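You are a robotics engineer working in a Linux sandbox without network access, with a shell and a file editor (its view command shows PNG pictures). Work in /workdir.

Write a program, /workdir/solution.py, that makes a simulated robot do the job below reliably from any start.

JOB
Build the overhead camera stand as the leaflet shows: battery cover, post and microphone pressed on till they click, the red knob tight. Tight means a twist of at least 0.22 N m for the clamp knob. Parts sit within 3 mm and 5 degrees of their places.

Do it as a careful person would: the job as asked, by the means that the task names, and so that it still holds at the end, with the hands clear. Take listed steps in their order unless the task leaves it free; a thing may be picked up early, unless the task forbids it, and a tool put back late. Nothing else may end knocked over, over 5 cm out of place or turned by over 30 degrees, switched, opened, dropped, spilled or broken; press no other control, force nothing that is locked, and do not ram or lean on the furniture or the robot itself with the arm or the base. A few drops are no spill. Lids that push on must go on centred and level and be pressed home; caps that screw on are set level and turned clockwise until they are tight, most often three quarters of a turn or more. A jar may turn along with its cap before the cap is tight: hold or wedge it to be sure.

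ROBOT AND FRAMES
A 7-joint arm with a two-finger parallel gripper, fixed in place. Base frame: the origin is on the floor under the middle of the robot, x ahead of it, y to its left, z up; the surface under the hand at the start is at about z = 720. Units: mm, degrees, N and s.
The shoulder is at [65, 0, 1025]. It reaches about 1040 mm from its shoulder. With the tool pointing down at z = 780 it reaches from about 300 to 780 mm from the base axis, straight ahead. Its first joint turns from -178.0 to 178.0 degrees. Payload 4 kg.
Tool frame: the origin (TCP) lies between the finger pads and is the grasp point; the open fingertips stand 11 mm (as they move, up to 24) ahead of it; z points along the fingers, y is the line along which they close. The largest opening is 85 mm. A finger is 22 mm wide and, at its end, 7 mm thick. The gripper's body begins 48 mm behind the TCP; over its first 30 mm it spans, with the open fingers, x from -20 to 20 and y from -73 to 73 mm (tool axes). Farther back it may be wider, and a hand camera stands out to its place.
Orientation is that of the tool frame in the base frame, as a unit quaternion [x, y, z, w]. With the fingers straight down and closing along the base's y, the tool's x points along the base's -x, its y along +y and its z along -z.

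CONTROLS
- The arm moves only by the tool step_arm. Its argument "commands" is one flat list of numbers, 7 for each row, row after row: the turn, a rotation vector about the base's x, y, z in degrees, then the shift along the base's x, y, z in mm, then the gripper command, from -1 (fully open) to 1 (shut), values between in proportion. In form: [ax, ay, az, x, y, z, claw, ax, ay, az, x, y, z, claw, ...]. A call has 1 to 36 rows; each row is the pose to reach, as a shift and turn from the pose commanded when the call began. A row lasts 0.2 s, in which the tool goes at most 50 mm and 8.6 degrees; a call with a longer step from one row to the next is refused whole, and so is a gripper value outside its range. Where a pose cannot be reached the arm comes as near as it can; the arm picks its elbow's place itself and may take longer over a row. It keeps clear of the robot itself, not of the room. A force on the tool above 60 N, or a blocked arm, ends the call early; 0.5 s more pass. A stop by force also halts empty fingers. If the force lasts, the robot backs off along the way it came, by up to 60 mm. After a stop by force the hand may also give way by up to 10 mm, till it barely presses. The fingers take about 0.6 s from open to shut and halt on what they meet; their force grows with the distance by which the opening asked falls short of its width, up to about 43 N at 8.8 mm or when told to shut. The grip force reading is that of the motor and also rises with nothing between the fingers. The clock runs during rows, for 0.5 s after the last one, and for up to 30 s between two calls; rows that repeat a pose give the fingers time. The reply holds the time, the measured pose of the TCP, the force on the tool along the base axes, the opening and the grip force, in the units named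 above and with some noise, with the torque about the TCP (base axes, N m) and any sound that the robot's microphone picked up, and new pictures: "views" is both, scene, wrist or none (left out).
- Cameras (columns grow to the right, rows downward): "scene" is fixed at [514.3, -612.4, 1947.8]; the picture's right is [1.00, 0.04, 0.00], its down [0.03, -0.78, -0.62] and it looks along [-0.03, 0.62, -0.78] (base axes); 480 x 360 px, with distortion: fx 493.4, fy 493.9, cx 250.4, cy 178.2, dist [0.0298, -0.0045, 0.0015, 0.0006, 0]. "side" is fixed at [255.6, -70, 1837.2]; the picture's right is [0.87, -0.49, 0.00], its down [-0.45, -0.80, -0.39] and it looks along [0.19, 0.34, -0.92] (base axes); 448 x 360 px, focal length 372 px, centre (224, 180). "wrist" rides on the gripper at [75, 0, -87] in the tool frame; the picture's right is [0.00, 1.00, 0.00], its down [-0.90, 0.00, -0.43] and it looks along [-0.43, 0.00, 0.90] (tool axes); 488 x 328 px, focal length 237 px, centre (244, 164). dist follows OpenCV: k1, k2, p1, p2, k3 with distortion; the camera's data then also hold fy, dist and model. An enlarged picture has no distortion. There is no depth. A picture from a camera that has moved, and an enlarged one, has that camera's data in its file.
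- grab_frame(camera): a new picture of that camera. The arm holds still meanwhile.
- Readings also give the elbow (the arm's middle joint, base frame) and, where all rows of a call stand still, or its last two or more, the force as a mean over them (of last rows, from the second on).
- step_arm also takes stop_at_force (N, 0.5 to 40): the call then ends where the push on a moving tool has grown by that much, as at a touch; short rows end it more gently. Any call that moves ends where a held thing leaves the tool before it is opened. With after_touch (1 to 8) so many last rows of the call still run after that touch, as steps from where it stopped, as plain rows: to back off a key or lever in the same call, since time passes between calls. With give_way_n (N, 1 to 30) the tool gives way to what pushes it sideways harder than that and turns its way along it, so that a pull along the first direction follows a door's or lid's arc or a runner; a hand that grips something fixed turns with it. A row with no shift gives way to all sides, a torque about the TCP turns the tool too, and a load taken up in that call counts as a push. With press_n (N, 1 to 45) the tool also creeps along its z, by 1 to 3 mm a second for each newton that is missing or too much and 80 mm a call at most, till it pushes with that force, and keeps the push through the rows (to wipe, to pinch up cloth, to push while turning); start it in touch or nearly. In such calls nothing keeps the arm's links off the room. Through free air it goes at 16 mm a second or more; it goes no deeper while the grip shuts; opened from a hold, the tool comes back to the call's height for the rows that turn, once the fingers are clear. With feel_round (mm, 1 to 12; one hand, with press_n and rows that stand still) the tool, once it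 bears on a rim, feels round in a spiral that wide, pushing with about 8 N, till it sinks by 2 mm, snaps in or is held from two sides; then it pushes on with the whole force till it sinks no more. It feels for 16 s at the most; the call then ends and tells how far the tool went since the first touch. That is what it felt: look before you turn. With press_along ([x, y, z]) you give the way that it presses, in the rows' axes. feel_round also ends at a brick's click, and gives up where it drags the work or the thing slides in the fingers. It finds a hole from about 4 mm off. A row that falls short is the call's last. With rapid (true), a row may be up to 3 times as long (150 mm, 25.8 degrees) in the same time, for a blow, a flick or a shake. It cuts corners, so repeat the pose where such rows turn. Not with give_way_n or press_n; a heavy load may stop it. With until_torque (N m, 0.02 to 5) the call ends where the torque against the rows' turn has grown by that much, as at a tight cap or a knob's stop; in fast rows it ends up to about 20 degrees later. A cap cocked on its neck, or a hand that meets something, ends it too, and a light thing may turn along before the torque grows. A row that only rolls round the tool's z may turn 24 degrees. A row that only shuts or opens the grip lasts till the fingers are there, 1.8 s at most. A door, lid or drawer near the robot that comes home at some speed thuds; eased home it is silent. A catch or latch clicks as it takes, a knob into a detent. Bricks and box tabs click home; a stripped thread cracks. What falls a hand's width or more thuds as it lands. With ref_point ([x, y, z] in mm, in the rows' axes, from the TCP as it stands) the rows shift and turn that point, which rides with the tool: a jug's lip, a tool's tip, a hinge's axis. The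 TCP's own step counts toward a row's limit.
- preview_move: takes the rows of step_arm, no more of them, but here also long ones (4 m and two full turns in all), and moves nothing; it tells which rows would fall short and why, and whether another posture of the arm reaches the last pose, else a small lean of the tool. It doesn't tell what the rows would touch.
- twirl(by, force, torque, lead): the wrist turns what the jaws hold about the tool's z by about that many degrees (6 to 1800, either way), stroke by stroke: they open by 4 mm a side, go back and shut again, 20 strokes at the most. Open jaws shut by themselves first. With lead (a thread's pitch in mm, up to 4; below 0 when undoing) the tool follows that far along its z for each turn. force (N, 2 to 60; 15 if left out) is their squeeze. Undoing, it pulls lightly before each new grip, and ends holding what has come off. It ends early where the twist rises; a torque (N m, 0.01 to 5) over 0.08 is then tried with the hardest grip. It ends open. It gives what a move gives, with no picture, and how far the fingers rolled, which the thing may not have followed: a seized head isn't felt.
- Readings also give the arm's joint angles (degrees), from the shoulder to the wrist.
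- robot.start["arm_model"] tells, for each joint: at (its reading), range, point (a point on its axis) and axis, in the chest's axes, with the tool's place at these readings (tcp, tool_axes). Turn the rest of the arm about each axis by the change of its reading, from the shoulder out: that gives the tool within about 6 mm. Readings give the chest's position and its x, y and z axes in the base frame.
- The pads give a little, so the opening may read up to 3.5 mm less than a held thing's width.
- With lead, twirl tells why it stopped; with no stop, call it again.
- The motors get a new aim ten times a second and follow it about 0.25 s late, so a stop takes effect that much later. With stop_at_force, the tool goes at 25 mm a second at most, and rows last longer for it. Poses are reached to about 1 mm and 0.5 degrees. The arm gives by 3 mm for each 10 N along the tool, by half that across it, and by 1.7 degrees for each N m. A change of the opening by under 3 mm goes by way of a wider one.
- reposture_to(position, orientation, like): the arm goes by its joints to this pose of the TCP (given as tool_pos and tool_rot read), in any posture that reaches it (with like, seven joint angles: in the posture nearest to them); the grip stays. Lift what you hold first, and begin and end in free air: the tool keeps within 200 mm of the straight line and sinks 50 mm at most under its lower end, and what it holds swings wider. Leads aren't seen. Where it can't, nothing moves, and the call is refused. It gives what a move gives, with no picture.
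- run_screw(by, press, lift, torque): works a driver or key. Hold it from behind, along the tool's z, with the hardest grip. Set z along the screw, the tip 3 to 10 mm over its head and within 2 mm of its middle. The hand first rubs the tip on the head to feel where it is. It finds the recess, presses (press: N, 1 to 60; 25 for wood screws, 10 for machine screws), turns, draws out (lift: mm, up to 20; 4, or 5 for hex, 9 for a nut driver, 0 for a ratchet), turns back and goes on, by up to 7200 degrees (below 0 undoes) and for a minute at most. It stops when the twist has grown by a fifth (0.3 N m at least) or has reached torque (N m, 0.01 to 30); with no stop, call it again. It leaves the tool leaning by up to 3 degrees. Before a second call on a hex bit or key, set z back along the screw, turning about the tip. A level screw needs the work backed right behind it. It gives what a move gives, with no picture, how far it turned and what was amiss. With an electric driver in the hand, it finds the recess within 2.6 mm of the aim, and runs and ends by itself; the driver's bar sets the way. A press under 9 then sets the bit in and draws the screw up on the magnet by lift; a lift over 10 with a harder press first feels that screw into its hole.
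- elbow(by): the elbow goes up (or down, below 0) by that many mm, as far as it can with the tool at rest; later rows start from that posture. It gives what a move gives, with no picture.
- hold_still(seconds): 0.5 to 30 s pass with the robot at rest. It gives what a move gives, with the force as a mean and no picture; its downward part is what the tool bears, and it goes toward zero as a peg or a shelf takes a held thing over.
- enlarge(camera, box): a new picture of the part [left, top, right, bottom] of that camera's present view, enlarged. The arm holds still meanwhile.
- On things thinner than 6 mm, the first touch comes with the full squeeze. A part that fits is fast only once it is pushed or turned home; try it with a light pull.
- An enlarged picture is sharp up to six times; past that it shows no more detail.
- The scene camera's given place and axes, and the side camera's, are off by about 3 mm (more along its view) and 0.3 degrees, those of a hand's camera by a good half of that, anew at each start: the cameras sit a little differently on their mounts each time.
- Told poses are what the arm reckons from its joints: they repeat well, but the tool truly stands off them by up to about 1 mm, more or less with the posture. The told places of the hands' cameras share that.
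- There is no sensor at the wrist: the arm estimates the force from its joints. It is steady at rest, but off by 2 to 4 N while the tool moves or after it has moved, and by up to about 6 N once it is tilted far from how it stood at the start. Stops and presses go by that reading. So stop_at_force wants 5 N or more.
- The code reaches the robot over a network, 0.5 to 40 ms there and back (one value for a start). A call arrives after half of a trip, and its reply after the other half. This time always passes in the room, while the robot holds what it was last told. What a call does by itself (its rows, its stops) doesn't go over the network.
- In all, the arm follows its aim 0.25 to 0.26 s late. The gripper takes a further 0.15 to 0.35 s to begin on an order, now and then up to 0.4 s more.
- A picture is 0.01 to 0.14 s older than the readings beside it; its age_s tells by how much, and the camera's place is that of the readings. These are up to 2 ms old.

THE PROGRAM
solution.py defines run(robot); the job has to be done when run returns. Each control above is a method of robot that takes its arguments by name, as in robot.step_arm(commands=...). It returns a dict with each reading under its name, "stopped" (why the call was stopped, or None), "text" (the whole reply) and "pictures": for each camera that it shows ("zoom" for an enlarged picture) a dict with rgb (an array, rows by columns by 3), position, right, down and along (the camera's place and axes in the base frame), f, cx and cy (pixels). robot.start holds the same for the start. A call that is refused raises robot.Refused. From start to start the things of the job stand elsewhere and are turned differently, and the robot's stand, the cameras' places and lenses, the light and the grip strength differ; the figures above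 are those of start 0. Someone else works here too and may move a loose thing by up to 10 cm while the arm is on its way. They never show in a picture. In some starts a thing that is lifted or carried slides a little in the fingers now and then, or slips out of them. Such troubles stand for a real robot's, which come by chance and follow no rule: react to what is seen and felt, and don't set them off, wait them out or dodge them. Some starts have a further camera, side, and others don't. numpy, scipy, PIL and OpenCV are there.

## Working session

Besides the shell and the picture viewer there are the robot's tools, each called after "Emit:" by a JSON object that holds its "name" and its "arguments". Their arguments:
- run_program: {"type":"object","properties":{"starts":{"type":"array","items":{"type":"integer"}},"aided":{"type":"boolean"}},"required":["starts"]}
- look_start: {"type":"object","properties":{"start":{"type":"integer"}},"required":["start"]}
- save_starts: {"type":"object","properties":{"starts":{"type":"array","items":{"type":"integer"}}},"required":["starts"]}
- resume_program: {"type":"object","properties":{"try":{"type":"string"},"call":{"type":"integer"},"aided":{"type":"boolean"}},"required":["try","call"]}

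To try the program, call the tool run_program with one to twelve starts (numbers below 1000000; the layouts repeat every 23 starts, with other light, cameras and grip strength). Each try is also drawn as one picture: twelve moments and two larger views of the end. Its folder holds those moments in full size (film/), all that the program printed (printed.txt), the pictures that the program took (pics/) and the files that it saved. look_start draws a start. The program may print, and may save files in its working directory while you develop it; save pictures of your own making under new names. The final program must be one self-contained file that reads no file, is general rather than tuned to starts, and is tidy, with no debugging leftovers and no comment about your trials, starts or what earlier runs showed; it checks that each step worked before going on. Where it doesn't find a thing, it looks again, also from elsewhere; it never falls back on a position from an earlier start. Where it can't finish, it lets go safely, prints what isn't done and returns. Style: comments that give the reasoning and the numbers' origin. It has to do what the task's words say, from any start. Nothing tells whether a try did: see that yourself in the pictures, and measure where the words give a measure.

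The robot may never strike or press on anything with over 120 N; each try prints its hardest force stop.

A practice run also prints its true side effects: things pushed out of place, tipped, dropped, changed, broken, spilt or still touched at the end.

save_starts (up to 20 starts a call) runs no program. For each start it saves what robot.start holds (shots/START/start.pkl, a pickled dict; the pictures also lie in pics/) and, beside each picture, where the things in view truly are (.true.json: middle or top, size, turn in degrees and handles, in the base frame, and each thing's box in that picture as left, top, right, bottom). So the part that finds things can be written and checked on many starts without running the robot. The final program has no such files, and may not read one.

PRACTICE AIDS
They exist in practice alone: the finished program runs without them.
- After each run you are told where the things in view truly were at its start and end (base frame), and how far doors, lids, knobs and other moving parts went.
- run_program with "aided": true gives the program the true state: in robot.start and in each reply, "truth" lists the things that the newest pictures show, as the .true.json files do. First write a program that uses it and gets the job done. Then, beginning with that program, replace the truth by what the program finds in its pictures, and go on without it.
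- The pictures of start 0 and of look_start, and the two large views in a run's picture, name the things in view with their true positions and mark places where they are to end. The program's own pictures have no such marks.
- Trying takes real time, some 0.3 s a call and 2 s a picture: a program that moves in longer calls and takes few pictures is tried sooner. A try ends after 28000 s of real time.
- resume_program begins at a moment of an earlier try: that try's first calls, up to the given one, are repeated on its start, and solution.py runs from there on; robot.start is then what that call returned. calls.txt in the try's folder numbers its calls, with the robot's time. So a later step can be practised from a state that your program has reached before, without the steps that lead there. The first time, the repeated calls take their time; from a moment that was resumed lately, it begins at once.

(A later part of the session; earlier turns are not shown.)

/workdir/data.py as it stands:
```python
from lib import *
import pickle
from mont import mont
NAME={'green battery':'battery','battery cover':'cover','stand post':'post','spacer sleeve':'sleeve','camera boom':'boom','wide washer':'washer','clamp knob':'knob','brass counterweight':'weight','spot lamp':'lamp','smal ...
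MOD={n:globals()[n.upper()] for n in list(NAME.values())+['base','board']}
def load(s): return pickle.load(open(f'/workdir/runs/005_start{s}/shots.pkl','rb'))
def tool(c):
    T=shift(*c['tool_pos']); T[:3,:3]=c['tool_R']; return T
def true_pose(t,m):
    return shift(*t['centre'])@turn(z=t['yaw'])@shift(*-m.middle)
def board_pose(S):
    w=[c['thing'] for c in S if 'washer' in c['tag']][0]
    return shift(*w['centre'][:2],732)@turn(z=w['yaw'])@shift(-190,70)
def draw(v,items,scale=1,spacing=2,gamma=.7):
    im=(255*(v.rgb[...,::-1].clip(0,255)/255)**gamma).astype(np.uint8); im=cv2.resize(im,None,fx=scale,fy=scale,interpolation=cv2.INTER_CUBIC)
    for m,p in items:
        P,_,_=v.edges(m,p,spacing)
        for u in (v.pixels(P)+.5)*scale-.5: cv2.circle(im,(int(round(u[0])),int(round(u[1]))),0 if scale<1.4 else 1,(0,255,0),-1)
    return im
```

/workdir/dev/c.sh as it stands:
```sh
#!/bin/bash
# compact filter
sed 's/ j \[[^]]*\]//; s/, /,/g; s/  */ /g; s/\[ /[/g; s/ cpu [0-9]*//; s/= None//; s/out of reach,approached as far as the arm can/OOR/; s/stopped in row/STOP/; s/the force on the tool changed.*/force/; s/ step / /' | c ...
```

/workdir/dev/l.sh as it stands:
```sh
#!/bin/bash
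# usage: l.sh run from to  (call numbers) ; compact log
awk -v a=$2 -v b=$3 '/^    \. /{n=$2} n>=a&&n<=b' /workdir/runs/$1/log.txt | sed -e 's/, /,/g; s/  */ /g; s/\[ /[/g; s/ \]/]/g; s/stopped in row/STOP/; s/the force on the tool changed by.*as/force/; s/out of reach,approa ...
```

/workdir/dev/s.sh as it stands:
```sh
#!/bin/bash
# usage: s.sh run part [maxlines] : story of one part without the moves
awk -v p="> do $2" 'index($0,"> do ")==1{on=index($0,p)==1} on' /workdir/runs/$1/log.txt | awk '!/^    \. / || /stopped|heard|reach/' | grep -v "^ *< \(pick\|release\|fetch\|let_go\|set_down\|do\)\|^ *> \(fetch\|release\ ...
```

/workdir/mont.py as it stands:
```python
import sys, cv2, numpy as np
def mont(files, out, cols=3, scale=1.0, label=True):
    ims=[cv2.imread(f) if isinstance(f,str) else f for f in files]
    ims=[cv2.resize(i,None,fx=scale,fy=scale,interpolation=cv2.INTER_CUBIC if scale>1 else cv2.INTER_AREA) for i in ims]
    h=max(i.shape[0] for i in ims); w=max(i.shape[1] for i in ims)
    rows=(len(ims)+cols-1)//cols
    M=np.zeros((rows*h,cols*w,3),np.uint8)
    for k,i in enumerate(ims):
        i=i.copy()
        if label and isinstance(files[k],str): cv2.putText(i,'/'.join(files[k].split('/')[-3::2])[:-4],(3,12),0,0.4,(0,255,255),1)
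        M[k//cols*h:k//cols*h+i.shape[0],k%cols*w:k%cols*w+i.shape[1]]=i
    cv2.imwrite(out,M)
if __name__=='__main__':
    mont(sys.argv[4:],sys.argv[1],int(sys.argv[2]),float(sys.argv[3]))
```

```bash
cd /workdir && M=" zzz" dev/s.sh 023_start23 foam 110 | cut -c1-140
```

```text
> do foam @ 509
 match foam 0.60 ERR [-0.7 -0.1 -0.1] tilt 0.2/0 yaw 5.0/0.0
 match foam 0.42 ERR [-0.5 -0. -6.3] tilt 179.7/0 yaw -59.6/0.0
 match foam 0.60 ERR [-0.7 -0.1 -0.3] tilt 0.0/0 yaw 4.7/0.0
 < search foam = 0.60 [715.3 64.9 731.7]/0 ERR [-0.7 -0.1 -0.3] tilt 0.0/0 yaw 4.3/0.0
 < look_closely foam = True 
 < fitting_grip foam = grip(pitch 0 tcp [0. 0. 36.] open 58 lift [0. 0. 35.]) 
 > pick foam grip(pitch 0 tcp [0. 0. 36.] open 58 lift [0. 0. 35.]) @ 513
 match foam 0.63 ERR [-0.7 -0.2 -0.2] tilt 0.0/0 yaw 4.7/0.0
 > take_aim foam @ 519
 match mic 0.70 ERR [-0.7 -0.2 -0.4] tilt 0.4/0 yaw -45.0/-33.0
 < look_at_host mic  
 match foam 0.68 ERR [-0.5 -0.7 -0.7] tilt 0.5/0 yaw -134.8/39.0
 match foam 0.68 ERR [-0.8 -1. -1.1] tilt 0.4/0 yaw -134.8/39.0
 < look_at_held  held [-0.9 -0. 36.5] [0.2 0.2]
 < take_aim foam = [374.7 310.8 851.6]/179 ERR [-0.7 -0.2 -0.4] tilt 0.4/0 yaw -45.0/-33.0
 > lower foam [374.7 310.8 851.6]/179 @ 523
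 < lower foam = True 
 . 528 step 12 12.0 t 849.5 [375.2,311.9,849.4] F [0.6,0.0,-0.1] w 32.3 0.0 stopped in row 6: the held thing left the tool; the commande 
! do SETBACK it has slipped out of the fingers
> recover foam it has slipped out of the fingers @ 528
 . 529 step 4 t 850.9 [375.7,311.4,879.7] F [-2.0,-1.1,-1.3] w 30.7 7.0 {'heard': 'pop'}
 match base 0.63 ERR [-0.6 -0.1 0. ] tilt 0.0/0 yaw -44.9/-45.0
 match base 0.61 ERR [-0.5 -0.1 0.1] tilt 0.0/0 yaw -44.9/-45.0
 < find_base  ERR [-0.6 -0.1 0. ] tilt 0.0/0 yaw -44.9/-45.0
 > work_down foam @ 533
 > inspect foam @ 533
 match foam 0.03 ERR [-2.7 -30. -100.9] tilt 0.2/19 yaw -45.0/73.0
 match foam 0.09 ERR [4.5 -37.2 -102.2] tilt 12.5/19 yaw 63.0/73.0
 match foam 0.07 ERR [4.1 -37.3 -104.4] tilt 172.2/19 yaw 56.5/73.0
 < inspect foam = False 
 < work_down foam = False 
 < search foam = 0.13 [531. 311.4 744. ]/0 ERR [258. 55.4 -226. ] tilt 0.0/32 yaw -83.4/168.0
 . 542 step 19 t 873.2 [501.7,350.3,983.5] F [1.0,-1.1,4.5] w 28.8 0.1 stopped in row 15: the held thing left the tool; the command 
 . 543 step 7 t 875.2 [543.4,359.1,908.6] F [0.4,-2.0,-0.2] w 28.5 0.2 {'heard': 'thud,thud'}
 match foam 0.04 ERR [-275.7 59.4 27.3] tilt 12.8/90 yaw -107.5/147.0
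 match foam 0.03 ERR [-273.5 60.5 25.3] tilt 165.5/90 yaw -102.6/147.0
 < search foam = 0.00 [367.8 304.8 793.1]/0 ERR [-441.2 48.6 77.1] tilt 0.4/90 yaw -94.6/147.0
 < look_closely foam = False 
 < look_round [374. 311. 813.]  
< recover foam  
> do foam @ 547
 < search foam = 0.69 [816.2 274.8 736.7]/90 ERR [-1.9 0.9 0.7] tilt 90.0/90 yaw 65.1/147.0
 match foam 0.69 ERR [-0.2 -0.2 1. ] tilt 89.1/90 yaw -122.5/147.0
 match foam 0.48 ERR [1.5 2.6 1.5] tilt 82.7/90 yaw 56.8/147.0
 match foam 0.69 ERR [-0.2 -0. 0.7] tilt 90.0/90 yaw -124.5/147.0
 < look_closely foam = True 
 < look_round [531. 311. 764.]  
 . 564 elbo 0 200 t 901.3 [758.0,222.3,878.7] F [-0.9,0.4,0.0] w 28.5 0.1 {'OOR': 'row 1'}
 match foam 0.70 ERR [-0.3 -0.2 1.2] tilt 88.8/90 yaw -122.6/147.0
 match foam 0.47 ERR [1.3 2.4 1.7] tilt 80.9/90 yaw 57.6/147.0
 match foam 0.70 ERR [-0.1 0. 0.7] tilt 90.0/90 yaw -134.0/147.0
 < look_closely foam = True 
 < fitting_grip foam  
 > stand_up foam 1.00 @ 565
 < righting foam = grip(pitch 40 tcp [-6. 0. 26.] open 58 lift [0. 0. 35.]) 0 
 > pick foam grip(pitch 40 tcp [-6. 0. 26.] open 58 lift [0. 0. 35.]) @ 565
 . 567 elbo 0 200 t 913.0 [779.0,209.9,784.0] F [-0.6,0.1,-1.0] w 58.4 0.1 {'OOR': 'row 1'}
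 match foam 0.75 ERR [0.2 0.2 0.9] tilt 90.0/90 yaw -133.1/147.0
 > set_down 0 @ 572
 match foam 0.90 ERR [0.1 0.2 1.7] tilt 89.5/90 yaw -91.5/148.0
 match foam 0.91 ERR [-0. 0.1 2.4] tilt 90.0/90 yaw -31.3/148.0
 < look_at_held  held [11.9 0.2 24. ] [-36.6 -0. ]
 . 575 elbo 0 200 t 925.1 [690.7,132.1,788.1] F [-0.9,-2.5,-0.2] w 28.5 1.6 {'OOR': 'row 1'}
 match foam 0.70 ERR [0.1 0.8 0.8] tilt 0.1/1 yaw -89.9/135.0
 match foam 0.70 ERR [0.1 0.9 0.9] tilt 0.2/1 yaw -89.9/135.0
 < look_at_held  held [11.4 0.4 23.5] [-36.8 0.1]
 . 579 step 5 6.0 t 929.8 [691.7,133.7,757.8] F [0.2,-2.8,0.1] w 32.3 0.0 stopped in row 5: the held thing left the tool; the commande 
 ! set_down SETBACK it has slipped out of the fingers
 ! stand_up SETBACK it has slipped out of the fingers
 ! fetch SETBACK it has slipped out of the fingers
! do SETBACK it has slipped out of the fingers
> recover foam it has slipped out of the fingers @ 579
 match base 0.53 ERR [-0.4 -0.3 0. ] tilt 0.0/0 yaw -45.0/-45.0
 match base 0.46 ERR [-0.4 -0.3 0. ] tilt 0.0/0 yaw -45.0/-45.0
 < find_base  ERR [-0.4 -0.3 0. ] tilt 0.0/0 yaw -45.0/-45.0
 < search foam = 0.14 [708.7 92.9 748.7]/902 ERR [60.7 -97.3 -246.3] tilt 90.0/29 yaw -0.1/161.0
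 . 589 step 6 t 958.8 [649.3,114.4,883.2] F [0.7,-1.3,-0.7] w 28.8 0.0 {'heard': 'thud'}
 match foam 0.00 ERR [97.2 -117.1 1. ] tilt 88.7/90 yaw -5.0/28.0
 match foam 0.01 ERR [99.3 -115.1 3. ] tilt 91.6/90 yaw -4.3/28.0
 match foam 0.01 ERR [100.9 -114.7 0.7] tilt 90.0/90 yaw 19.5/28.0
 < search foam = 0.00 None 
 < look_closely foam = False 
 < look_round [692. 127. 752.] 3 
< recover foam 5 
> do foam @ 594
 < search foam = 0.93 [642.7 195.3 748.7]/90 ERR [-1.7 -0. 0.7] tilt 90.0/90 yaw -61.7/28.0
 . 602 elbo 0 200 t 977.6 [657.0,169.6,897.7] F [-2.5,-0.5,-0.8] w 28.8 0.0 {'OOR': 'row 1'}
 match foam 0.66 ERR [-0.1 -0.4 1.2] tilt 92.0/90 yaw -62.2/28.0
 match foam 0.50 ERR [1.5 -3.3 1.3] tilt 89.5/90 yaw -62.6/28.0
 match foam 0.64 ERR [-0.1 -0.4 0.9] tilt 90.0/90 yaw -33.1/28.0
 < look_closely foam = True 
 < look_round [729. 92. 749.]  
 match foam 0.62 ERR [0.1 -0.5 0.9] tilt 91.6/90 yaw -62.4/28.0
 match foam 0.43 ERR [1.6 -3.5 1.1] tilt 87.4/90 yaw -62.8/28.0
 match foam 0.61 ERR [0.1 -0.6 0.8] tilt 90.0/90 yaw 117.6/28.0
 < look_closely foam = True 
 < fitting_grip foam  
 > stand_up foam 1.00 @ 611
 < righting foam = grip(pitch 30 tcp [-10. -3. 45.] open 58 lift [40. 0. 15.]) 0 
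 > pick foam grip(pitch 30 tcp [-10. -3. 45.] open 58 lift [40. 0. 15.]) @ 611
 . 615 elbo 0 200 t 1014.6 [610.6,278.2,784.5] F [0.8,-0.4,0.0] w 57.6 0.0 {'OOR': 'row 1'}
 match foam 0.72 ERR [0.1 -0.3 0.9] tilt 90.0/90 yaw -69.6/28.0
 > set_down 0 @ 620
 match foam 0.76 ERR [0.1 -0.3 1.3] tilt 91.4/90 yaw -147.0/27.0
 match foam 0.77 ERR [0.1 -0.1 1.7] tilt 90.8/90 yaw -149.3/27.0
 < look_at_held  held [15.3 0.1 44.7] [-29.9 -0. ]
 . 622 step 35 t 1028.5 [697.6,149.5,807.2] F [0.3,-2.7,1.2] w 28.8 0.1 stopped in row 29: the held thing left the tool; the command 
 ! set_down SETBACK it has slipped out of the fingers
 ! stand_up SETBACK it has slipped out of the fingers
```

```bash
cd /workdir && grep -n "slipped" -B6 runs/023_start31/log.txt | dev/c.sh 170 | head -20
```

```text
787- . 523 16 t 868.9 [690.9,-58.0,817.4] F [1.8,0.3,-1.1] Mz -0.12 w 58.5 0.0 
788- match foam 0.62 ERR [-0.3 -0.2 -0.3] tilt 0.0/0 yaw 4.9/105.0
789- . 525 5 9.0 t 870.5 [690.9,-58.8,791.6] F [1.3,0.2,-0.6] Mz 0.09 w 58.5 0.0 
790- . 526 7 9.0 t 872.4 [691.9,-58.4,767.8] F [1.2,0.4,-0.9] Mz 0.04 w 58.5 0.1 
791- . 527 2 t 874.3 [691.9,-58.4,767.9] F [1.2,0.1,-0.7] Mz 0.05 w 29.7 1.3 
792- . 528 5 t 876.2 [692.2,-58.0,803.6] F [2.4,0.5,0.3] Mz -0.11 w 28.8 0.1 STOP 5: the held thing left the tool; the commande 
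793: ! pick SETBACK it has slipped out of the fingers
794: ! fetch SETBACK it has slipped out of the fingers
795:! do SETBACK it has slipped out of the fingers
796:> recover foam it has slipped out of the fingers @ 528
```

```bash
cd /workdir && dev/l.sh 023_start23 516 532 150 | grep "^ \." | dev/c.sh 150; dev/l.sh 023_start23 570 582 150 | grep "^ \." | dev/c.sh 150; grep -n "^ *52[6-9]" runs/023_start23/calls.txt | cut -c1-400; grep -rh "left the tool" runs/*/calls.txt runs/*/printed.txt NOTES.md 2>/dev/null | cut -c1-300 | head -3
```

```text
 . 516 5 9.0 t 831.3 [715.2,66.1,792.8] F [0.0,-2.0,0.4] Mz 0.03 w 58.4 0.0 
 . 517 7 9.0 t 833.2 [715.7,64.1,768.0] F [0.9,-1.3,1.0] Mz 0.1 w 58.4 0.1 
 . 518 2 t 834.5 [715.7,64.1,768.2] F [0.6,-1.5,1.2] Mz 0.09 w 28.0 2.2 
 . 519 5 t 836.1 [715.6,64.1,803.3] F [0.4,-0.6,1.8] Mz -0.22 w 28.5 2.1 
 . 520 27 t 842.2 [353.0,289.0,873.8] F [-0.5,-2.1,0.0] Mz 0.03 w 28.5 1.6 
 . 524 2 t 843.4 [375.2,310.7,876.1] F [0.0,-1.9,-0.1] Mz -0.01 w 28.5 1.9 
 . 525 3 t 844.5 [374.3,310.8,868.0] F [0.8,-0.3,0.9] Mz 0.0 w 28.5 2.3 
 . 526 3 t 845.6 [375.3,310.6,859.0] F [0.7,0.1,0.7] Mz 0.11 w 28.5 2.7 
 . 527 9 6.0 t 848.0 [374.8,310.5,853.0] F [0.3,0.3,-0.4] Mz 0.15 w 28.5 1.9 
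 . 528 12 12.0 t 849.5 [375.2,311.9,849.4] F [0.6,0.0,-0.1] Mz -0.08 w 32.3 0.0 STOP 6: the held thing left the tool; the
 . 529 4 t 850.9 [375.7,311.4,879.7] F [-2.0,-1.1,-1.3] Mz -0.1 w 30.7 7.0 {'heard': 'pop'}
 . 530 9 t 853.3 [471.9,352.0,1090.3] F [0.7,-1.7,1.0] Mz -0.09 w 30.4 6.5 
 . 532 12 t 856.3 [331.3,237.6,1063.8] F [1.8,-1.8,-1.7] Mz 0.07 w 30.4 6.1 
 . 570 8 9.0 t 917.1 [805.6,250.2,743.1] F [-1.1,0.6,-0.5] Mz 0.09 w 58.4 0.0 
 . 571 2 t 918.5 [805.4,250.2,744.0] F [-1.0,0.2,-0.3] Mz 0.02 w 28.5 2.3 
 . 572 5 t 920.0 [805.7,250.3,778.9] F [0.6,-0.3,-0.8] Mz 0.19 w 28.5 1.4 
 . 574 14 t 923.5 [690.4,132.5,788.2] F [-1.3,-1.5,0.7] Mz -0.55 w 28.5 1.2 
 . 575 elbo 0 200 t 925.1 [690.7,132.1,788.1] F [-0.9,-2.5,-0.2] Mz -0.49 w 28.5 1.6 {'OOR': 'row 1'}
 . 577 2 t 926.2 [690.8,132.1,787.1] F [-0.5,-2.1,-0.7] Mz -0.51 w 28.5 1.2 
 . 578 6 6.0 t 928.0 [690.3,132.4,765.2] F [-0.6,-2.5,0.6] Mz -0.57 w 28.5 2.0 
 . 579 5 6.0 t 929.8 [691.7,133.7,757.8] F [0.2,-2.8,0.1] Mz -0.7 w 32.3 0.0 STOP 5: the held thing left the tool; the co
 . 580 4 t 931.9 [691.5,133.5,788.7] F [0.4,-1.1,1.7] Mz -0.79 w 28.8 0.7 
 . 581 14 t 935.4 [470.7,353.2,1090.2] F [-1.2,-1.3,1.7] Mz -0.1 w 28.8 0.4 
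526:526 845.6 s step_arm
527:527 848.0 s step_arm
528:528 849.5 s step_arm
529:529 850.9 s step_arm
foam: the held thing left the tool
foam: stopped in row 11: the held thing left the tool; the commanded pose is now the measured one
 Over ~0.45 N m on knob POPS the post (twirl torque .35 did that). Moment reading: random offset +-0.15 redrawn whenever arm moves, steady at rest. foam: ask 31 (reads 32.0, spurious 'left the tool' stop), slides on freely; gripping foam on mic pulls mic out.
```

```bash
cd /workdir && for r in runs/02[1-3]*; do grep -H -B1 -A1 "left the tool" $r/log.txt | grep " \. " | sed 's/runs.//; s/.log.txt//' | dev/c.sh 125 | sed 's/: the held.*//; s/ t [0-9.]* / /'; done | head -70
```

```text
021_start27- . 203 4 9.0 [558.5,19.7,764.2] F [-0.1,0.1,-0.5] Mz 0.17 w 56.3 0.0 
021_start27: . 204 2 [560.3,16.0,767.5] F [0.2,0.9,-0.3] Mz 0.0 w 16.6 40.2 STOP 2
021_start27- . 205 2 [560.3,16.0,767.5] F [0.3,0.9,-0.2] Mz -0.01 w 16.6 39.6 
021_start5: . 57 10 [133.4,463.7,816.7] F [1.4,0.1,0.4] Mz 0.08 w 0.0 32.5 STOP 1
021_start9- . 495 8 9.0 [876.2,84.9,747.4] F [1.2,0.1,-1.0] Mz -0.21 w 58.4 0.0 
021_start9: . 496 2 [876.1,84.9,747.2] F [1.5,0.4,-0.8] Mz -0.23 w 29.5 2.5 STOP 2
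021_start9- . 497 2 [876.1,84.9,747.2] F [1.4,0.3,-1.0] Mz -0.24 w 29.5 2.8 
021_start9- . 516 8 9.0 [691.5,60.2,758.1] F [2.1,0.6,-0.5] Mz 0.2 w 58.4 0.0 
021_start9: . 517 2 [691.4,60.6,758.1] F [1.9,0.5,-0.4] Mz 0.28 w 29.5 2.1 STOP 2
021_start9- . 518 2 [691.4,60.6,758.1] F [2.0,0.5,-0.4] Mz 0.25 w 29.5 1.7 
022_start12: . 276 16 [527.2,304.5,950.4] F [-0.7,1.0,0.0] Mz -0.13 w 0.0 15.5 STOP 16
022_start2: . 726 12 12.0 [535.3,155.0,849.8] F [0.7,-0.2,-0.2] Mz 0.15 w 29.6 1.9 STOP 3
022_start23: . 88 23 [474.9,317.6,846.2] F [0.6,-3.2,-1.3] Mz -0.03 w 0.0 28.7 STOP 17
022_start26- . 546 7 9.0 [543.5,-51.6,767.3] F [-0.3,1.3,0.4] Mz -0.02 w 58.4 0.0 
022_start26: . 547 2 [543.7,-51.7,767.7] F [-0.3,1.1,0.9] Mz 0.08 w 29.6 2.5 STOP 2
022_start26- . 548 2 [543.7,-51.7,767.7] F [-0.4,1.2,1.0] Mz 0.1 w 29.6 1.3 
022_start6: . 569 12 12.0 [374.2,382.6,849.8] F [1.0,-1.1,-2.0] Mz -0.05 w 29.0 2.5 STOP 3
022_start6: . 677 12 12.0 [374.8,382.8,849.9] F [-0.6,-1.2,-1.2] Mz 0.1 w 29.0 1.0 STOP 5
022_start6: . 802 12 12.0 [375.2,383.1,848.2] F [0.0,-0.6,-1.7] Mz 0.1 w 29.7 1.5 STOP 5
022_start8: . 601 12 12.0 [444.2,311.7,850.1] F [1.2,0.6,0.9] Mz 0.07 w 28.8 0.9 STOP 4
023_start23: . 528 12 12.0 [375.2,311.9,849.4] F [0.6,0.0,-0.1] Mz -0.08 w 32.3 0.0 STOP 6
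023_start23: . 542 19 [501.7,350.3,983.5] F [1.0,-1.1,4.5] Mz -0.2 w 28.8 0.1 STOP 15
023_start23- . 543 7 [543.4,359.1,908.6] F [0.4,-2.0,-0.2] Mz -0.18 w 28.5 0.2 {'heard': 'thud,thud'}
023_start23- . 578 6 6.0 [690.3,132.4,765.2] F [-0.6,-2.5,0.6] Mz -0.57 w 28.5 2.0 
023_start23: . 579 5 6.0 [691.7,133.7,757.8] F [0.2,-2.8,0.1] Mz -0.7 w 32.3 0.0 STOP 5
023_start23: . 622 35 [697.6,149.5,807.2] F [0.3,-2.7,1.2] Mz -0.2 w 28.8 0.1 STOP 29
023_start23- . 664 2 [676.5,140.6,767.4] F [-1.9,-1.4,1.1] Mz 0.07 w 29.6 1.4 
023_start23: . 665 5 [677.2,140.0,784.3] F [0.0,-2.0,1.5] Mz -0.09 w 31.2 8.3 STOP 4
023_start23- . 666 2 [676.6,140.5,802.5] F [-1.3,-2.4,0.7] Mz -0.15 w 29.6 1.0 
023_start23- . 869 7 9.0 [378.5,314.5,795.8] F [0.3,-3.1,0.1] Mz 0.01 w 57.6 0.0 
023_start23: . 870 2 [378.4,314.5,795.9] F [0.2,-3.0,0.1] Mz -0.04 w 30.1 2.5 STOP 2
023_start23- . 871 1 [378.5,314.5,795.9] F [0.1,-3.1,-0.1] Mz -0.06 w 30.1 1.8 
023_start25: . 633 12 12.0 [534.9,154.9,842.6] F [0.3,-0.2,0.8] Mz 0.31 w 29.5 1.6 STOP 8
023_start25- . 634 5 12.0 [535.9,155.4,835.9] F [-0.7,-1.5,3.3] Mz 0.25 w 30.0 2.8 
023_start29: . 495 12 12.0 [375.1,381.5,849.7] F [-1.0,-0.2,0.8] Mz 0.21 w 29.2 1.2 STOP 4
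023_start29- . 496 9 12.0 [375.0,382.0,839.0] F [0.6,-2.3,7.6] Mz 0.31 w 29.9 5.6 
023_start31- . 492 6 6.0 [691.0,-56.5,765.6] F [1.3,0.5,-0.4] Mz 0.15 w 29.1 1.0 
023_start31: . 493 4 6.0 [691.7,-57.0,758.6] F [1.4,-0.4,0.5] Mz 0.12 w 29.1 2.0 STOP 4
023_start31- . 494 1 6.0 [691.7,-57.0,758.6] F [0.9,-0.5,1.9] Mz 0.12 w 29.1 1.6 
023_start31- . 506 9 9.0 [691.6,-64.7,755.2] F [0.5,-1.0,-1.2] Mz 0.22 w 58.5 0.1 
023_start31: . 507 2 [691.5,-64.7,755.6] F [0.7,-0.2,-1.0] Mz 0.21 w 32.8 0.1 STOP 2
023_start31- . 508 1 [691.4,-64.6,755.4] F [0.0,0.6,0.9] Mz 0.26 w 29.7 1.6 
023_start31- . 527 2 [691.9,-58.4,767.9] F [1.2,0.1,-0.7] Mz 0.05 w 29.7 1.3 
023_start31: . 528 5 [692.2,-58.0,803.6] F [2.4,0.5,0.3] Mz -0.11 w 28.8 0.1 STOP 5
023_start31: . 556 12 12.0 [444.1,310.4,848.0] F [2.0,0.4,0.0] Mz 0.09 w 29.7 1.4 STOP 4
023_start31- . 557 9 12.0 [443.8,310.5,835.4] F [2.1,0.8,2.8] Mz 0.09 w 29.7 1.7 
023_start9- . 625 7 9.0 [691.6,72.5,767.7] F [0.9,1.0,-1.6] Mz -0.06 w 58.4 0.0 
023_start9: . 626 2 [691.6,72.5,767.8] F [0.5,0.8,-1.4] Mz -0.04 w 28.8 1.2 STOP 2
023_start9- . 627 1 [691.6,72.5,767.8] F [0.6,0.8,-1.6] Mz -0.04 w 29.3 1.3 
```

```bash
cd /workdir && M=" zzz" dev/s.sh 023_start23 foam 900 | grep "match mic\|heard\|SETBACK.*sit\|> do\|work_down\|push_on\|close_round" | cut -c1-120 | tail -32
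```

```text
 > close_round [377.9 313.2 823.2]/1 34 @ 759
 < close_round [377.9 313.2 823.2]/1  
 > push_on foam @ 767
 < push_on foam  
 < work_down foam = False 
! do SETBACK it doesn't sit in its place
> do foam @ 778
 match mic 0.47 ERR [-70.8 63. 28.4] tilt 0.3/90 yaw -45.1/-89.0
 > work_down foam @ 804
 > close_round [378. 313.8 823.2]/0 34 @ 808
 < close_round [378. 313.8 823.2]/0  
 > push_on foam @ 816
 < push_on foam  
 > close_round [378.2 313.9 794. ]/0 34 @ 823
 . 824 step 3 t 1361.8 [378.5,313.9,868.9] F [-1.0,-1.0,-0.4] w 69.1 0.1 {'heard': 'pop'}
 . 826 step 8 6.0 t 1365.5 [378.3,313.8,817.9] F [0.7,-2.3,0.6] w 69.1 0.0 {'heard': 'snap'}
 < close_round [378.2 313.9 794. ]/0  
 > push_on foam @ 831
 < push_on foam  
 > close_round [378.1 313.9 796.1]/0 34 @ 838
 < close_round [378.1 313.9 796.1]/0  
 > push_on foam @ 846
 < push_on foam  
 < work_down foam = False 
! do SETBACK it doesn't sit in its place
> do foam @ 857
 match mic 0.17 ERR [-70.2 63. 28.4] tilt 0.3/90 yaw -45.0/-89.0
> do foam @ 884
 match mic 0.46 ERR [-71.4 63.5 28.4] tilt 0.2/90 yaw -45.0/-89.0
 > work_down foam @ 905
 < work_down foam = False 
! do SETBACK it doesn't sit in its place
```

```bash
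cd /workdir && M=" zzz" dev/s.sh 023_start12 washer 48 | cut -c1-130
```

```text
> do washer @ 300
 match washer 0.80 ERR [-0.5 0.9 0.9] tilt 1.4/0 yaw 86.2/-45.0
 match washer 0.79 ERR [-0.5 0.8 0.7] tilt 0.0/0 yaw 86.1/-45.0
 < look_closely washer = True 
 < fitting_grip washer = grip(pitch 0 tcp [0. 0. 19.] open 56 lift [0. 0. 35.]) 
 > pick washer grip(pitch 0 tcp [0. 0. 19.] open 56 lift [0. 0. 35.]) @ 304
 match washer 0.86 ERR [-0.4 1.2 0.8] tilt 0.0/0 yaw 86.1/-45.0
 > take_aim washer @ 310
 match post 0.64 ERR [-3.5 2.4 1.2] tilt 0.6/0 yaw -44.8/135.0
 < look_at_host post  
 match washer 0.90 ERR [-1.4 0.5 0.9] tilt 0.7/1 yaw -134.7/-11.0
 match washer 0.90 ERR [-1.3 0.6 1.1] tilt 0.7/1 yaw -134.7/-11.0
 < look_at_held  held [-0.8 -0.4 19.9] [0.8 -0.4]
 < take_aim washer = [547.6 328. 918.8]/179 ERR [-3.5 2.4 1.2] tilt 0.6/0 yaw -44.8/135.0
 > lower washer [547.6 328. 918.8]/179 @ 314
 . 318 step 11 6.0 t 535.7 [548.2,327.2,928.4] F [-1.4,-0.2,0.9] w 32.0 19.3 stopped in row 9: the force on the tool changed by as
 < lower washer = False 
 > take_aim washer @ 319
 match post 0.60 ERR [-2.6 2.5 1.2] tilt 1.0/0 yaw -44.8/135.0
 < look_at_host post  
 match washer 0.89 ERR [-1. 0.3 0.4] tilt 0.8/1 yaw -134.8/-11.0
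 match washer 0.89 ERR [-0.9 0.4 0.6] tilt 0.9/1 yaw -134.8/-11.0
 < look_at_held  held [-0.6 -0.7 19.7] [1.4 -0.4]
 < take_aim washer = [547.9 328. 918.6]/178 ERR [-2.6 2.5 1.2] tilt 1.0/0 yaw -44.8/135.0
 > lower washer [547.9 328. 918.6]/178 @ 323
 . 327 step 11 6.0 t 543.3 [548.0,327.6,928.2] F [-1.1,-0.3,-0.1] w 32.0 20.1 stopped in row 10: the force on the tool changed by 
 < lower washer = False 
 > take_aim washer @ 328
 match post 0.71 ERR [-2.5 2.2 1.2] tilt 1.5/0 yaw -44.8/135.0
 < look_at_host post  
 match washer 0.88 ERR [-0.7 0.9 0.3] tilt 1.1/1 yaw -134.7/-5.0
 match washer 0.89 ERR [-0.8 0.9 0.1] tilt 1.4/1 yaw -134.7/-5.0
 < look_at_held  held [-0.7 -0.7 19.6] [1.9 -0.4]
 < take_aim washer = [547.4 328.2 918.5]/178 ERR [-2.5 2.2 1.2] tilt 1.5/0 yaw -44.8/135.0
 > lower washer [548. 328.8 918.6]/178 @ 332
 . 336 step 11 6.0 t 551.0 [548.0,328.7,927.5] F [-0.9,0.2,-0.4] w 31.6 19.1 stopped in row 10: the force on the tool changed by a
 < lower washer = False 
 > take_aim washer @ 337
 match post 0.61 ERR [-2.7 1.5 1.2] tilt 1.6/0 yaw -44.8/135.0
 < look_at_host post  
 match washer 0.86 ERR [-0.6 0.5 0.9] tilt 1.9/4 yaw -134.8/-4.0
 match washer 0.87 ERR [-0.6 0.4 0.8] tilt 3.0/4 yaw -134.8/-4.0
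 < look_at_held  held [-0.8 -0.5 19.2] [3.6 -0.5]
 < take_aim washer = [546.8 327.7 918.1]/176 ERR [-2.7 1.5 1.2] tilt 1.6/0 yaw -44.8/135.0
 > lower washer [546.2 327.1 918. ]/176 @ 341
 . 345 step 11 6.0 t 558.5 [546.4,327.3,927.4] F [-0.1,-0.5,1.5] w 31.2 20.3 stopped in row 9: the force on the tool changed by as
 < lower washer = False 
 > take_aim washer @ 346
```

```bash
cd /workdir && grep "match post\|^> do\|match base\|heard\|match sleeve\|match boom" runs/023_start12/log.txt | awk '/do post/{on=1} on' | head -50 | dev/c.sh 100 | tail -32; grep -n "calibrate" runs/023_start12/log.txt | dev/c.sh; OMP_NUM_THREADS=1 python3 tr.py 023_start12 312 -312 313 -313
```

```text
 match base 0.61 ERR [-0.3 1. 0.4] tilt 0.1/0 yaw -44.9/-45.0
 match post 0.40 ERR [5.8 6. 35.2] tilt 1.8/2 yaw 135.1/138.0
 match post 0.45 ERR [7.4 7.3 31.6] tilt 1.3/2 yaw 135.1/138.0
 match post 0.55 ERR [3.1 4.2 6.5] tilt 3.2/2 yaw 135.1/138.0
 match post 0.55 ERR [2.9 4. 6.6] tilt 3.3/2 yaw 135.2/138.0
 match post 0.58 ERR [1.8 3.1 4.1] tilt 2.4/2 yaw 135.3/138.0
 match post 0.63 ERR [-0.6 1.3 -0.6] tilt 0.8/2 yaw 135.2/138.0
 match post 0.59 ERR [-0.2 3.7 7.2] tilt 0.1/6 yaw 165.1/167.0
 match post 0.62 ERR [-0.5 2.9 5.6] tilt 0.8/6 yaw 165.2/167.0
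 match post 0.70 ERR [-1.3 1. 4.1] tilt 6.0/6 yaw 165.2/167.0
 match base 0.52 ERR [-0.7 0.8 0.3] tilt 0.1/0 yaw -45.0/-45.0
 match base 0.51 ERR [-0.7 0.8 0.3] tilt 0.1/0 yaw -44.9/-45.0
> do post @ 203
 match post 0.19 ERR [0.6 92.8 65.5] tilt 8.0/83 yaw 175.7/53.0
 match post 0.65 ERR [-1. -1.5 2.4] tilt 82.9/83 yaw -136.9/53.0
 match post 0.79 ERR [-1.1 0.2 2.8] tilt 81.5/83 yaw -131.0/53.0
 match post 0.81 ERR [-0.5 -0.4 2.9] tilt 81.5/83 yaw -131.3/51.0
 match post 0.80 ERR [-0.5 -0.4 3.5] tilt 81.0/83 yaw -129.8/51.0
 match post 0.77 ERR [-2.9 -0.4 2.4] tilt 0.9/2 yaw -15.1/166.0
 match post 0.78 ERR [-2.5 -0.5 2.5] tilt 0.6/2 yaw -15.1/166.0
 match post 0.69 ERR [-0.6 0.5 1. ] tilt 0.4/0 yaw -13.8/166.0
 match post 0.69 ERR [-0.9 0.5 0.6] tilt 0.0/0 yaw -13.8/166.0
 match post 0.79 ERR [-1.3 0.6 0.7] tilt 0.0/0 yaw -13.8/166.0
 match base 0.62 ERR [-0.5 1.1 0.4] tilt 0.1/0 yaw -44.9/-45.0
 match post 0.72 ERR [-0.6 0.7 0.2] tilt 0.0/0 yaw -44.5/135.0
 match post 0.74 ERR [-0.8 0.5 1.3] tilt 0.6/0 yaw -44.5/135.0
 . 247 4 t 428.0 [551.1,325.7,887.1] F [-1.9,0.8,6.2] Mz -0.03 w 20.0 19.5 {'heard': 'snap'}
> do sleeve @ 250
 match sleeve 0.73 ERR [-0.7 0.6 0.4] tilt 0.2/0 yaw 49.0/-131.0
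 match sleeve 0.72 ERR [-0.7 0.5 0.2] tilt 0.1/0 yaw 49.0/-131.0
 match sleeve 0.73 ERR [-0.6 1.1 0.4] tilt 0.1/0 yaw 48.8/-131.0
 match post 0.66 ERR [-1.3 1.1 1.2] tilt 0.1/0 yaw -44.7/135.0
12:< calibrate  mount [0.01 0.4 0.33] [0.09 0.04 0.04]
```

View /workdir/tmp/v.png

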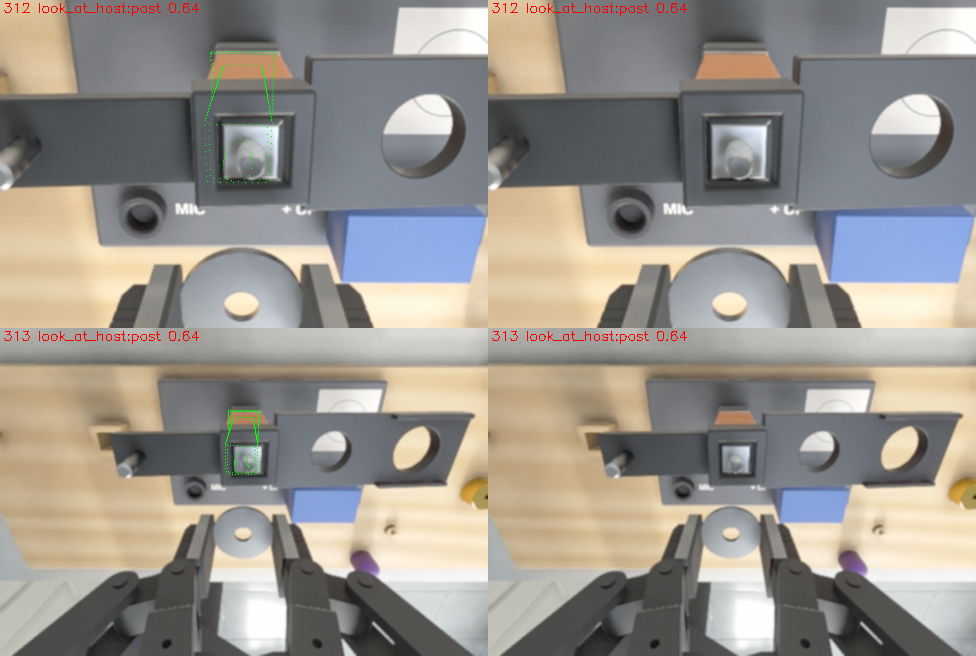

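```bash
cd /workdir && awk '/do sleeve/{on=1} /do washer/{exit} on' runs/023_start12/log.txt | grep "match post\|^> do\|heard\|lower\|inspect\|match boom\|stopped" | dev/c.sh 110; cat src/c_vision.py | sed -n '/^def fit/,/^def match/p'
```

```text
> do sleeve @ 250
 match post 0.66 ERR [-1.3 1.1 1.2] tilt 0.1/0 yaw -44.7/135.0
 > lower sleeve [550.9 325.5 872.2]/179 @ 264
 < lower sleeve = True 
 > inspect sleeve @ 271
 < inspect sleeve = True 
> do boom @ 275
 match boom 0.72 ERR [-1.1 1. -0.8] tilt 1.9/0 yaw 142.4/142.0
 match boom 0.70 ERR [-1. 1.4 0. ] tilt 0.0/0 yaw 142.5/142.0
 match boom 0.75 ERR [-0.4 1.4 0.2] tilt 0.0/0 yaw 142.5/142.0
 match post 0.64 ERR [-1.9 0.3 1.2] tilt 0.7/0 yaw -44.8/135.0
 match boom 0.76 ERR [-0.4 0.4 0.2] tilt 2.1/3 yaw -44.8/-45.0
 match boom 0.76 ERR [-0.5 0.5 0.3] tilt 2.2/3 yaw -44.7/-45.0
 > lower boom [548.8 326.1 900. ]/177 @ 289
 < lower boom = True 
 > inspect boom @ 296
 match boom 0.62 ERR [-0.4 1.2 -0.9] tilt 5.1/5 yaw -44.6/-45.0
 match boom 0.61 ERR [-0. 1.4 -1. ] tilt 5.3/5 yaw -44.7/-45.0
 < inspect boom = True 
def fit(model, pose, views, spread, reach, others=(), frame=None, mount_spread=np.zeros(6)):
    """The pose that lays the model on the edges in the views.

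    spread: how far it may be off, as three turns and three shifts in the given frame
    (else about the model's middle, in base axes). reach: how far to look for edges at first.
    mount_spread: the same for the camera on its mount; the views are then corrected too.
    """
    frame = shift(*carry(pose, model.middle)) if frame is None else frame
    pivot = frame[:3, 3]
    basis = np.kron(np.eye(2), frame[:3, :3]) * np.asarray(spread, float)
    # The unknowns count in spreads: the model, the mount, and a shift of each picture.
    # That is the arm's own error of about 0.3 mm, which mustn't be taken for a tilt.
    state = np.zeros(12 + 3 * len(views))
    current, told = pose, [view.pose for view in views]
    random = np.random.default_rng(0)
    for window in (reach, max(reach / 2.5, 1.5), 1.2):
        rows, offsets, clearness, noise = [], [], [], []
        for k, view in enumerate(views):
            points, across, _ = view.edges(model, current, model.spacing, others)
            if len(points) < 8:
                continue
            grain = view.grain(points.mean(0))
            found = edge_candidates(view, points, across, max(window, 2.5 * grain))
            row = np.zeros((len(points), len(state)))
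            row[:, :6] = np.hstack([np.radians(np.cross(points - pivot, across)), across]) @ basis
            row[:, 6:12] = (np.hstack([np.radians(np.cross(points - view.eye, across)), across])
                            @ np.kron(np.eye(2), view.pose[:3, :3]) * -mount_spread)
            row[:, 12 + 3 * k:15 + 3 * k] = 0.3 * across * (len(views) > 1)
            rows.append(row), offsets.append(found[0]), clearness.append(found[1])
            noise.append(np.full(len(points), np.hypot(0.2, 0.35 * grain)))
        if not rows:
            break
        rows, offsets, clearness, noise = map(np.concatenate, (rows, offsets, clearness, noise))
        offsets = offsets + (rows @ state)[:, None]
        if window > 2:
            # Trying many poses first keeps a near but wrong edge from catching the fit.
            sizes = np.minimum(1, 0.3 * window / np.sqrt((rows[:, :6] ** 2).mean(0) + 1e-9))
            steps = random.normal(size=(400, 6)) * sizes * np.linspace(0, 1, 400)[:, None] ** 0.5
            tries = state + np.pad(steps, ((0, 0), (0, len(state) - 6)))
            miss = (offsets - (tries @ rows.T)[..., None]) / (window / 4)
            state = tries[(clearness / (1 + miss ** 2)).max(2).sum(1).argmax()]
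        for width in np.geomspace(window / 3, window / 6, 6):
            miss = offsets - (rows @ state)[:, None]
            trust = clearness * np.exp(-0.5 * miss ** 2 / (width ** 2 + noise[:, None] ** 2))
            pick = np.arange(len(trust)), trust.argmax(1)
            # Neighbouring points share their errors: six count as one measurement.
            weighted = rows.T * (trust[pick] / (6 * noise ** 2))
            state = np.linalg.solve(weighted @ rows + np.eye(len(state)), weighted @ offsets[pick])
        change, error = basis @ state[:6], mount_spread * state[6:12]
        current = nudged(pose, pivot, change[:3], change[3:])
        for view, before in zip(views, told):
            view.pose = before @ shift(*error[3:]) @ turn(*error[:3])
    return current


def match(model, pose, views, others=()):
```

```bash
cd /workdir && for r in runs/02[0-3]*; do echo -n "${r#runs/}: "; grep "< take_aim \(sleeve\|boom\|washer\|knob\)" $r/log.txt | head -7 | sed 's/.*take_aim \(.\).*ERR \(\[[^]]*\]\) tilt \([0-9.]*\).*/\1\2/; s/  */ /g; s/\[ /[/' | tr '\n' ' '; echo; done
```

```text
020_start1: s[0.9 1. 0.5] b[-0.4 0.3 0.5] w[0.8 0.8 0.5] k[0.4 0.5 0.5] 
020_start10: s[0.6 -0.3 1.1] b[-0.7 -1. 1.1] w[0.6 -0.4 1.1] k[0.1 0.3 1.1] 
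020_start12: 
020_start27: s[1. -0.1 0.5] b[-1. 0.5 0.5] w[1.2 -0.1 0.5] 
021_start27: s[0.8 -0.3 1. ] b[-0.6 0.9 1. ] w[0.7 -0.3 0.9] k[0.4 0.7 0.9] 
021_start5: s[2.3 -0.3 0.4] b[1.7 -0.1 0.4] b[-0. -0.2 0.3] w[2.2 -0.4 0.3] k[0.9 -0.8 0.3] 
021_start9: s[-0.3 0.5 1.1] b[-1.8 0.1 1.1] w[-0.4 0.5 1.1] k[-1.1 1.6 1.1] 
022_start12: s[-1. 1.1 1.2] b[-2.9 0.6 1.2] 
022_start2: s[0.5 -0.2 0.9] b[1.9 0.6 0.9] b[1.7 0.3 1. ] b[-0.2 0.2 1. ] w[0.7 -0.2 0.8] k[0.1 0. 0.8] 
022_start23: 
022_start26: s[0.2 0.1 0.8] b[-0.7 -0.4 0.8] w[0.2 -0. 0.8] k[-0.1 -0.7 0.8] 
022_start6: s[-0.8 0.2 1.1] b[0.1 0.8 1.1] w[-0.8 0.3 1. ] w[-0.5 0.3 1. ] k[0.3 1.4 1. ] 
022_start8: s[-0.7 0.6 0.9] b[-2. -0.5 0.9] w[-0.7 0.5 0.9] k[-1.8 1.1 0.9] 
023_start12: s[-1.3 1.1 1.2] b[-1.9 0.3 1.2] w[-3.5 2.4 1.2] w[-2.6 2.5 1.2] w[-2.5 2.2 1.2] w[-2.7 1.5 1.2] w[-2.3 2.3 1.2] 
023_start23: s[-0.7 -0.5 1.1] b[-2.5 -0.5 1.1] w[-0.2 -1. 1. ] w[0.7 -0.1 1. ] w[-0.1 -0.7 1. ] w[-0.5 -0.6 1. ] k[-0.7 -0.8 1. ] 
023_start25: s[0.2 0.6 0.9] b[-1.1 0.5 1. ] w[0.3 0.4 1. ] k[-0.5 0.4 0.9] 
023_start29: s[0.6 0.4 1.2] b[-1.4 0.2 1.2] w[0.6 0.1 1.2] k[0.7 0.3 1.2] 
023_start31: s[-0.9 -1.2 1. ] b[-2.5 -1.6 1. ] w[-1.4 -1.6 1. ] k[-1.9 -0.2 1. ] 
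023_start9: s[-0.3 0.3 1.1] b[-1.9 -0.2 1.2] w[-0. 0.3 1.1] k[-1.1 1.4 1.1] 
```

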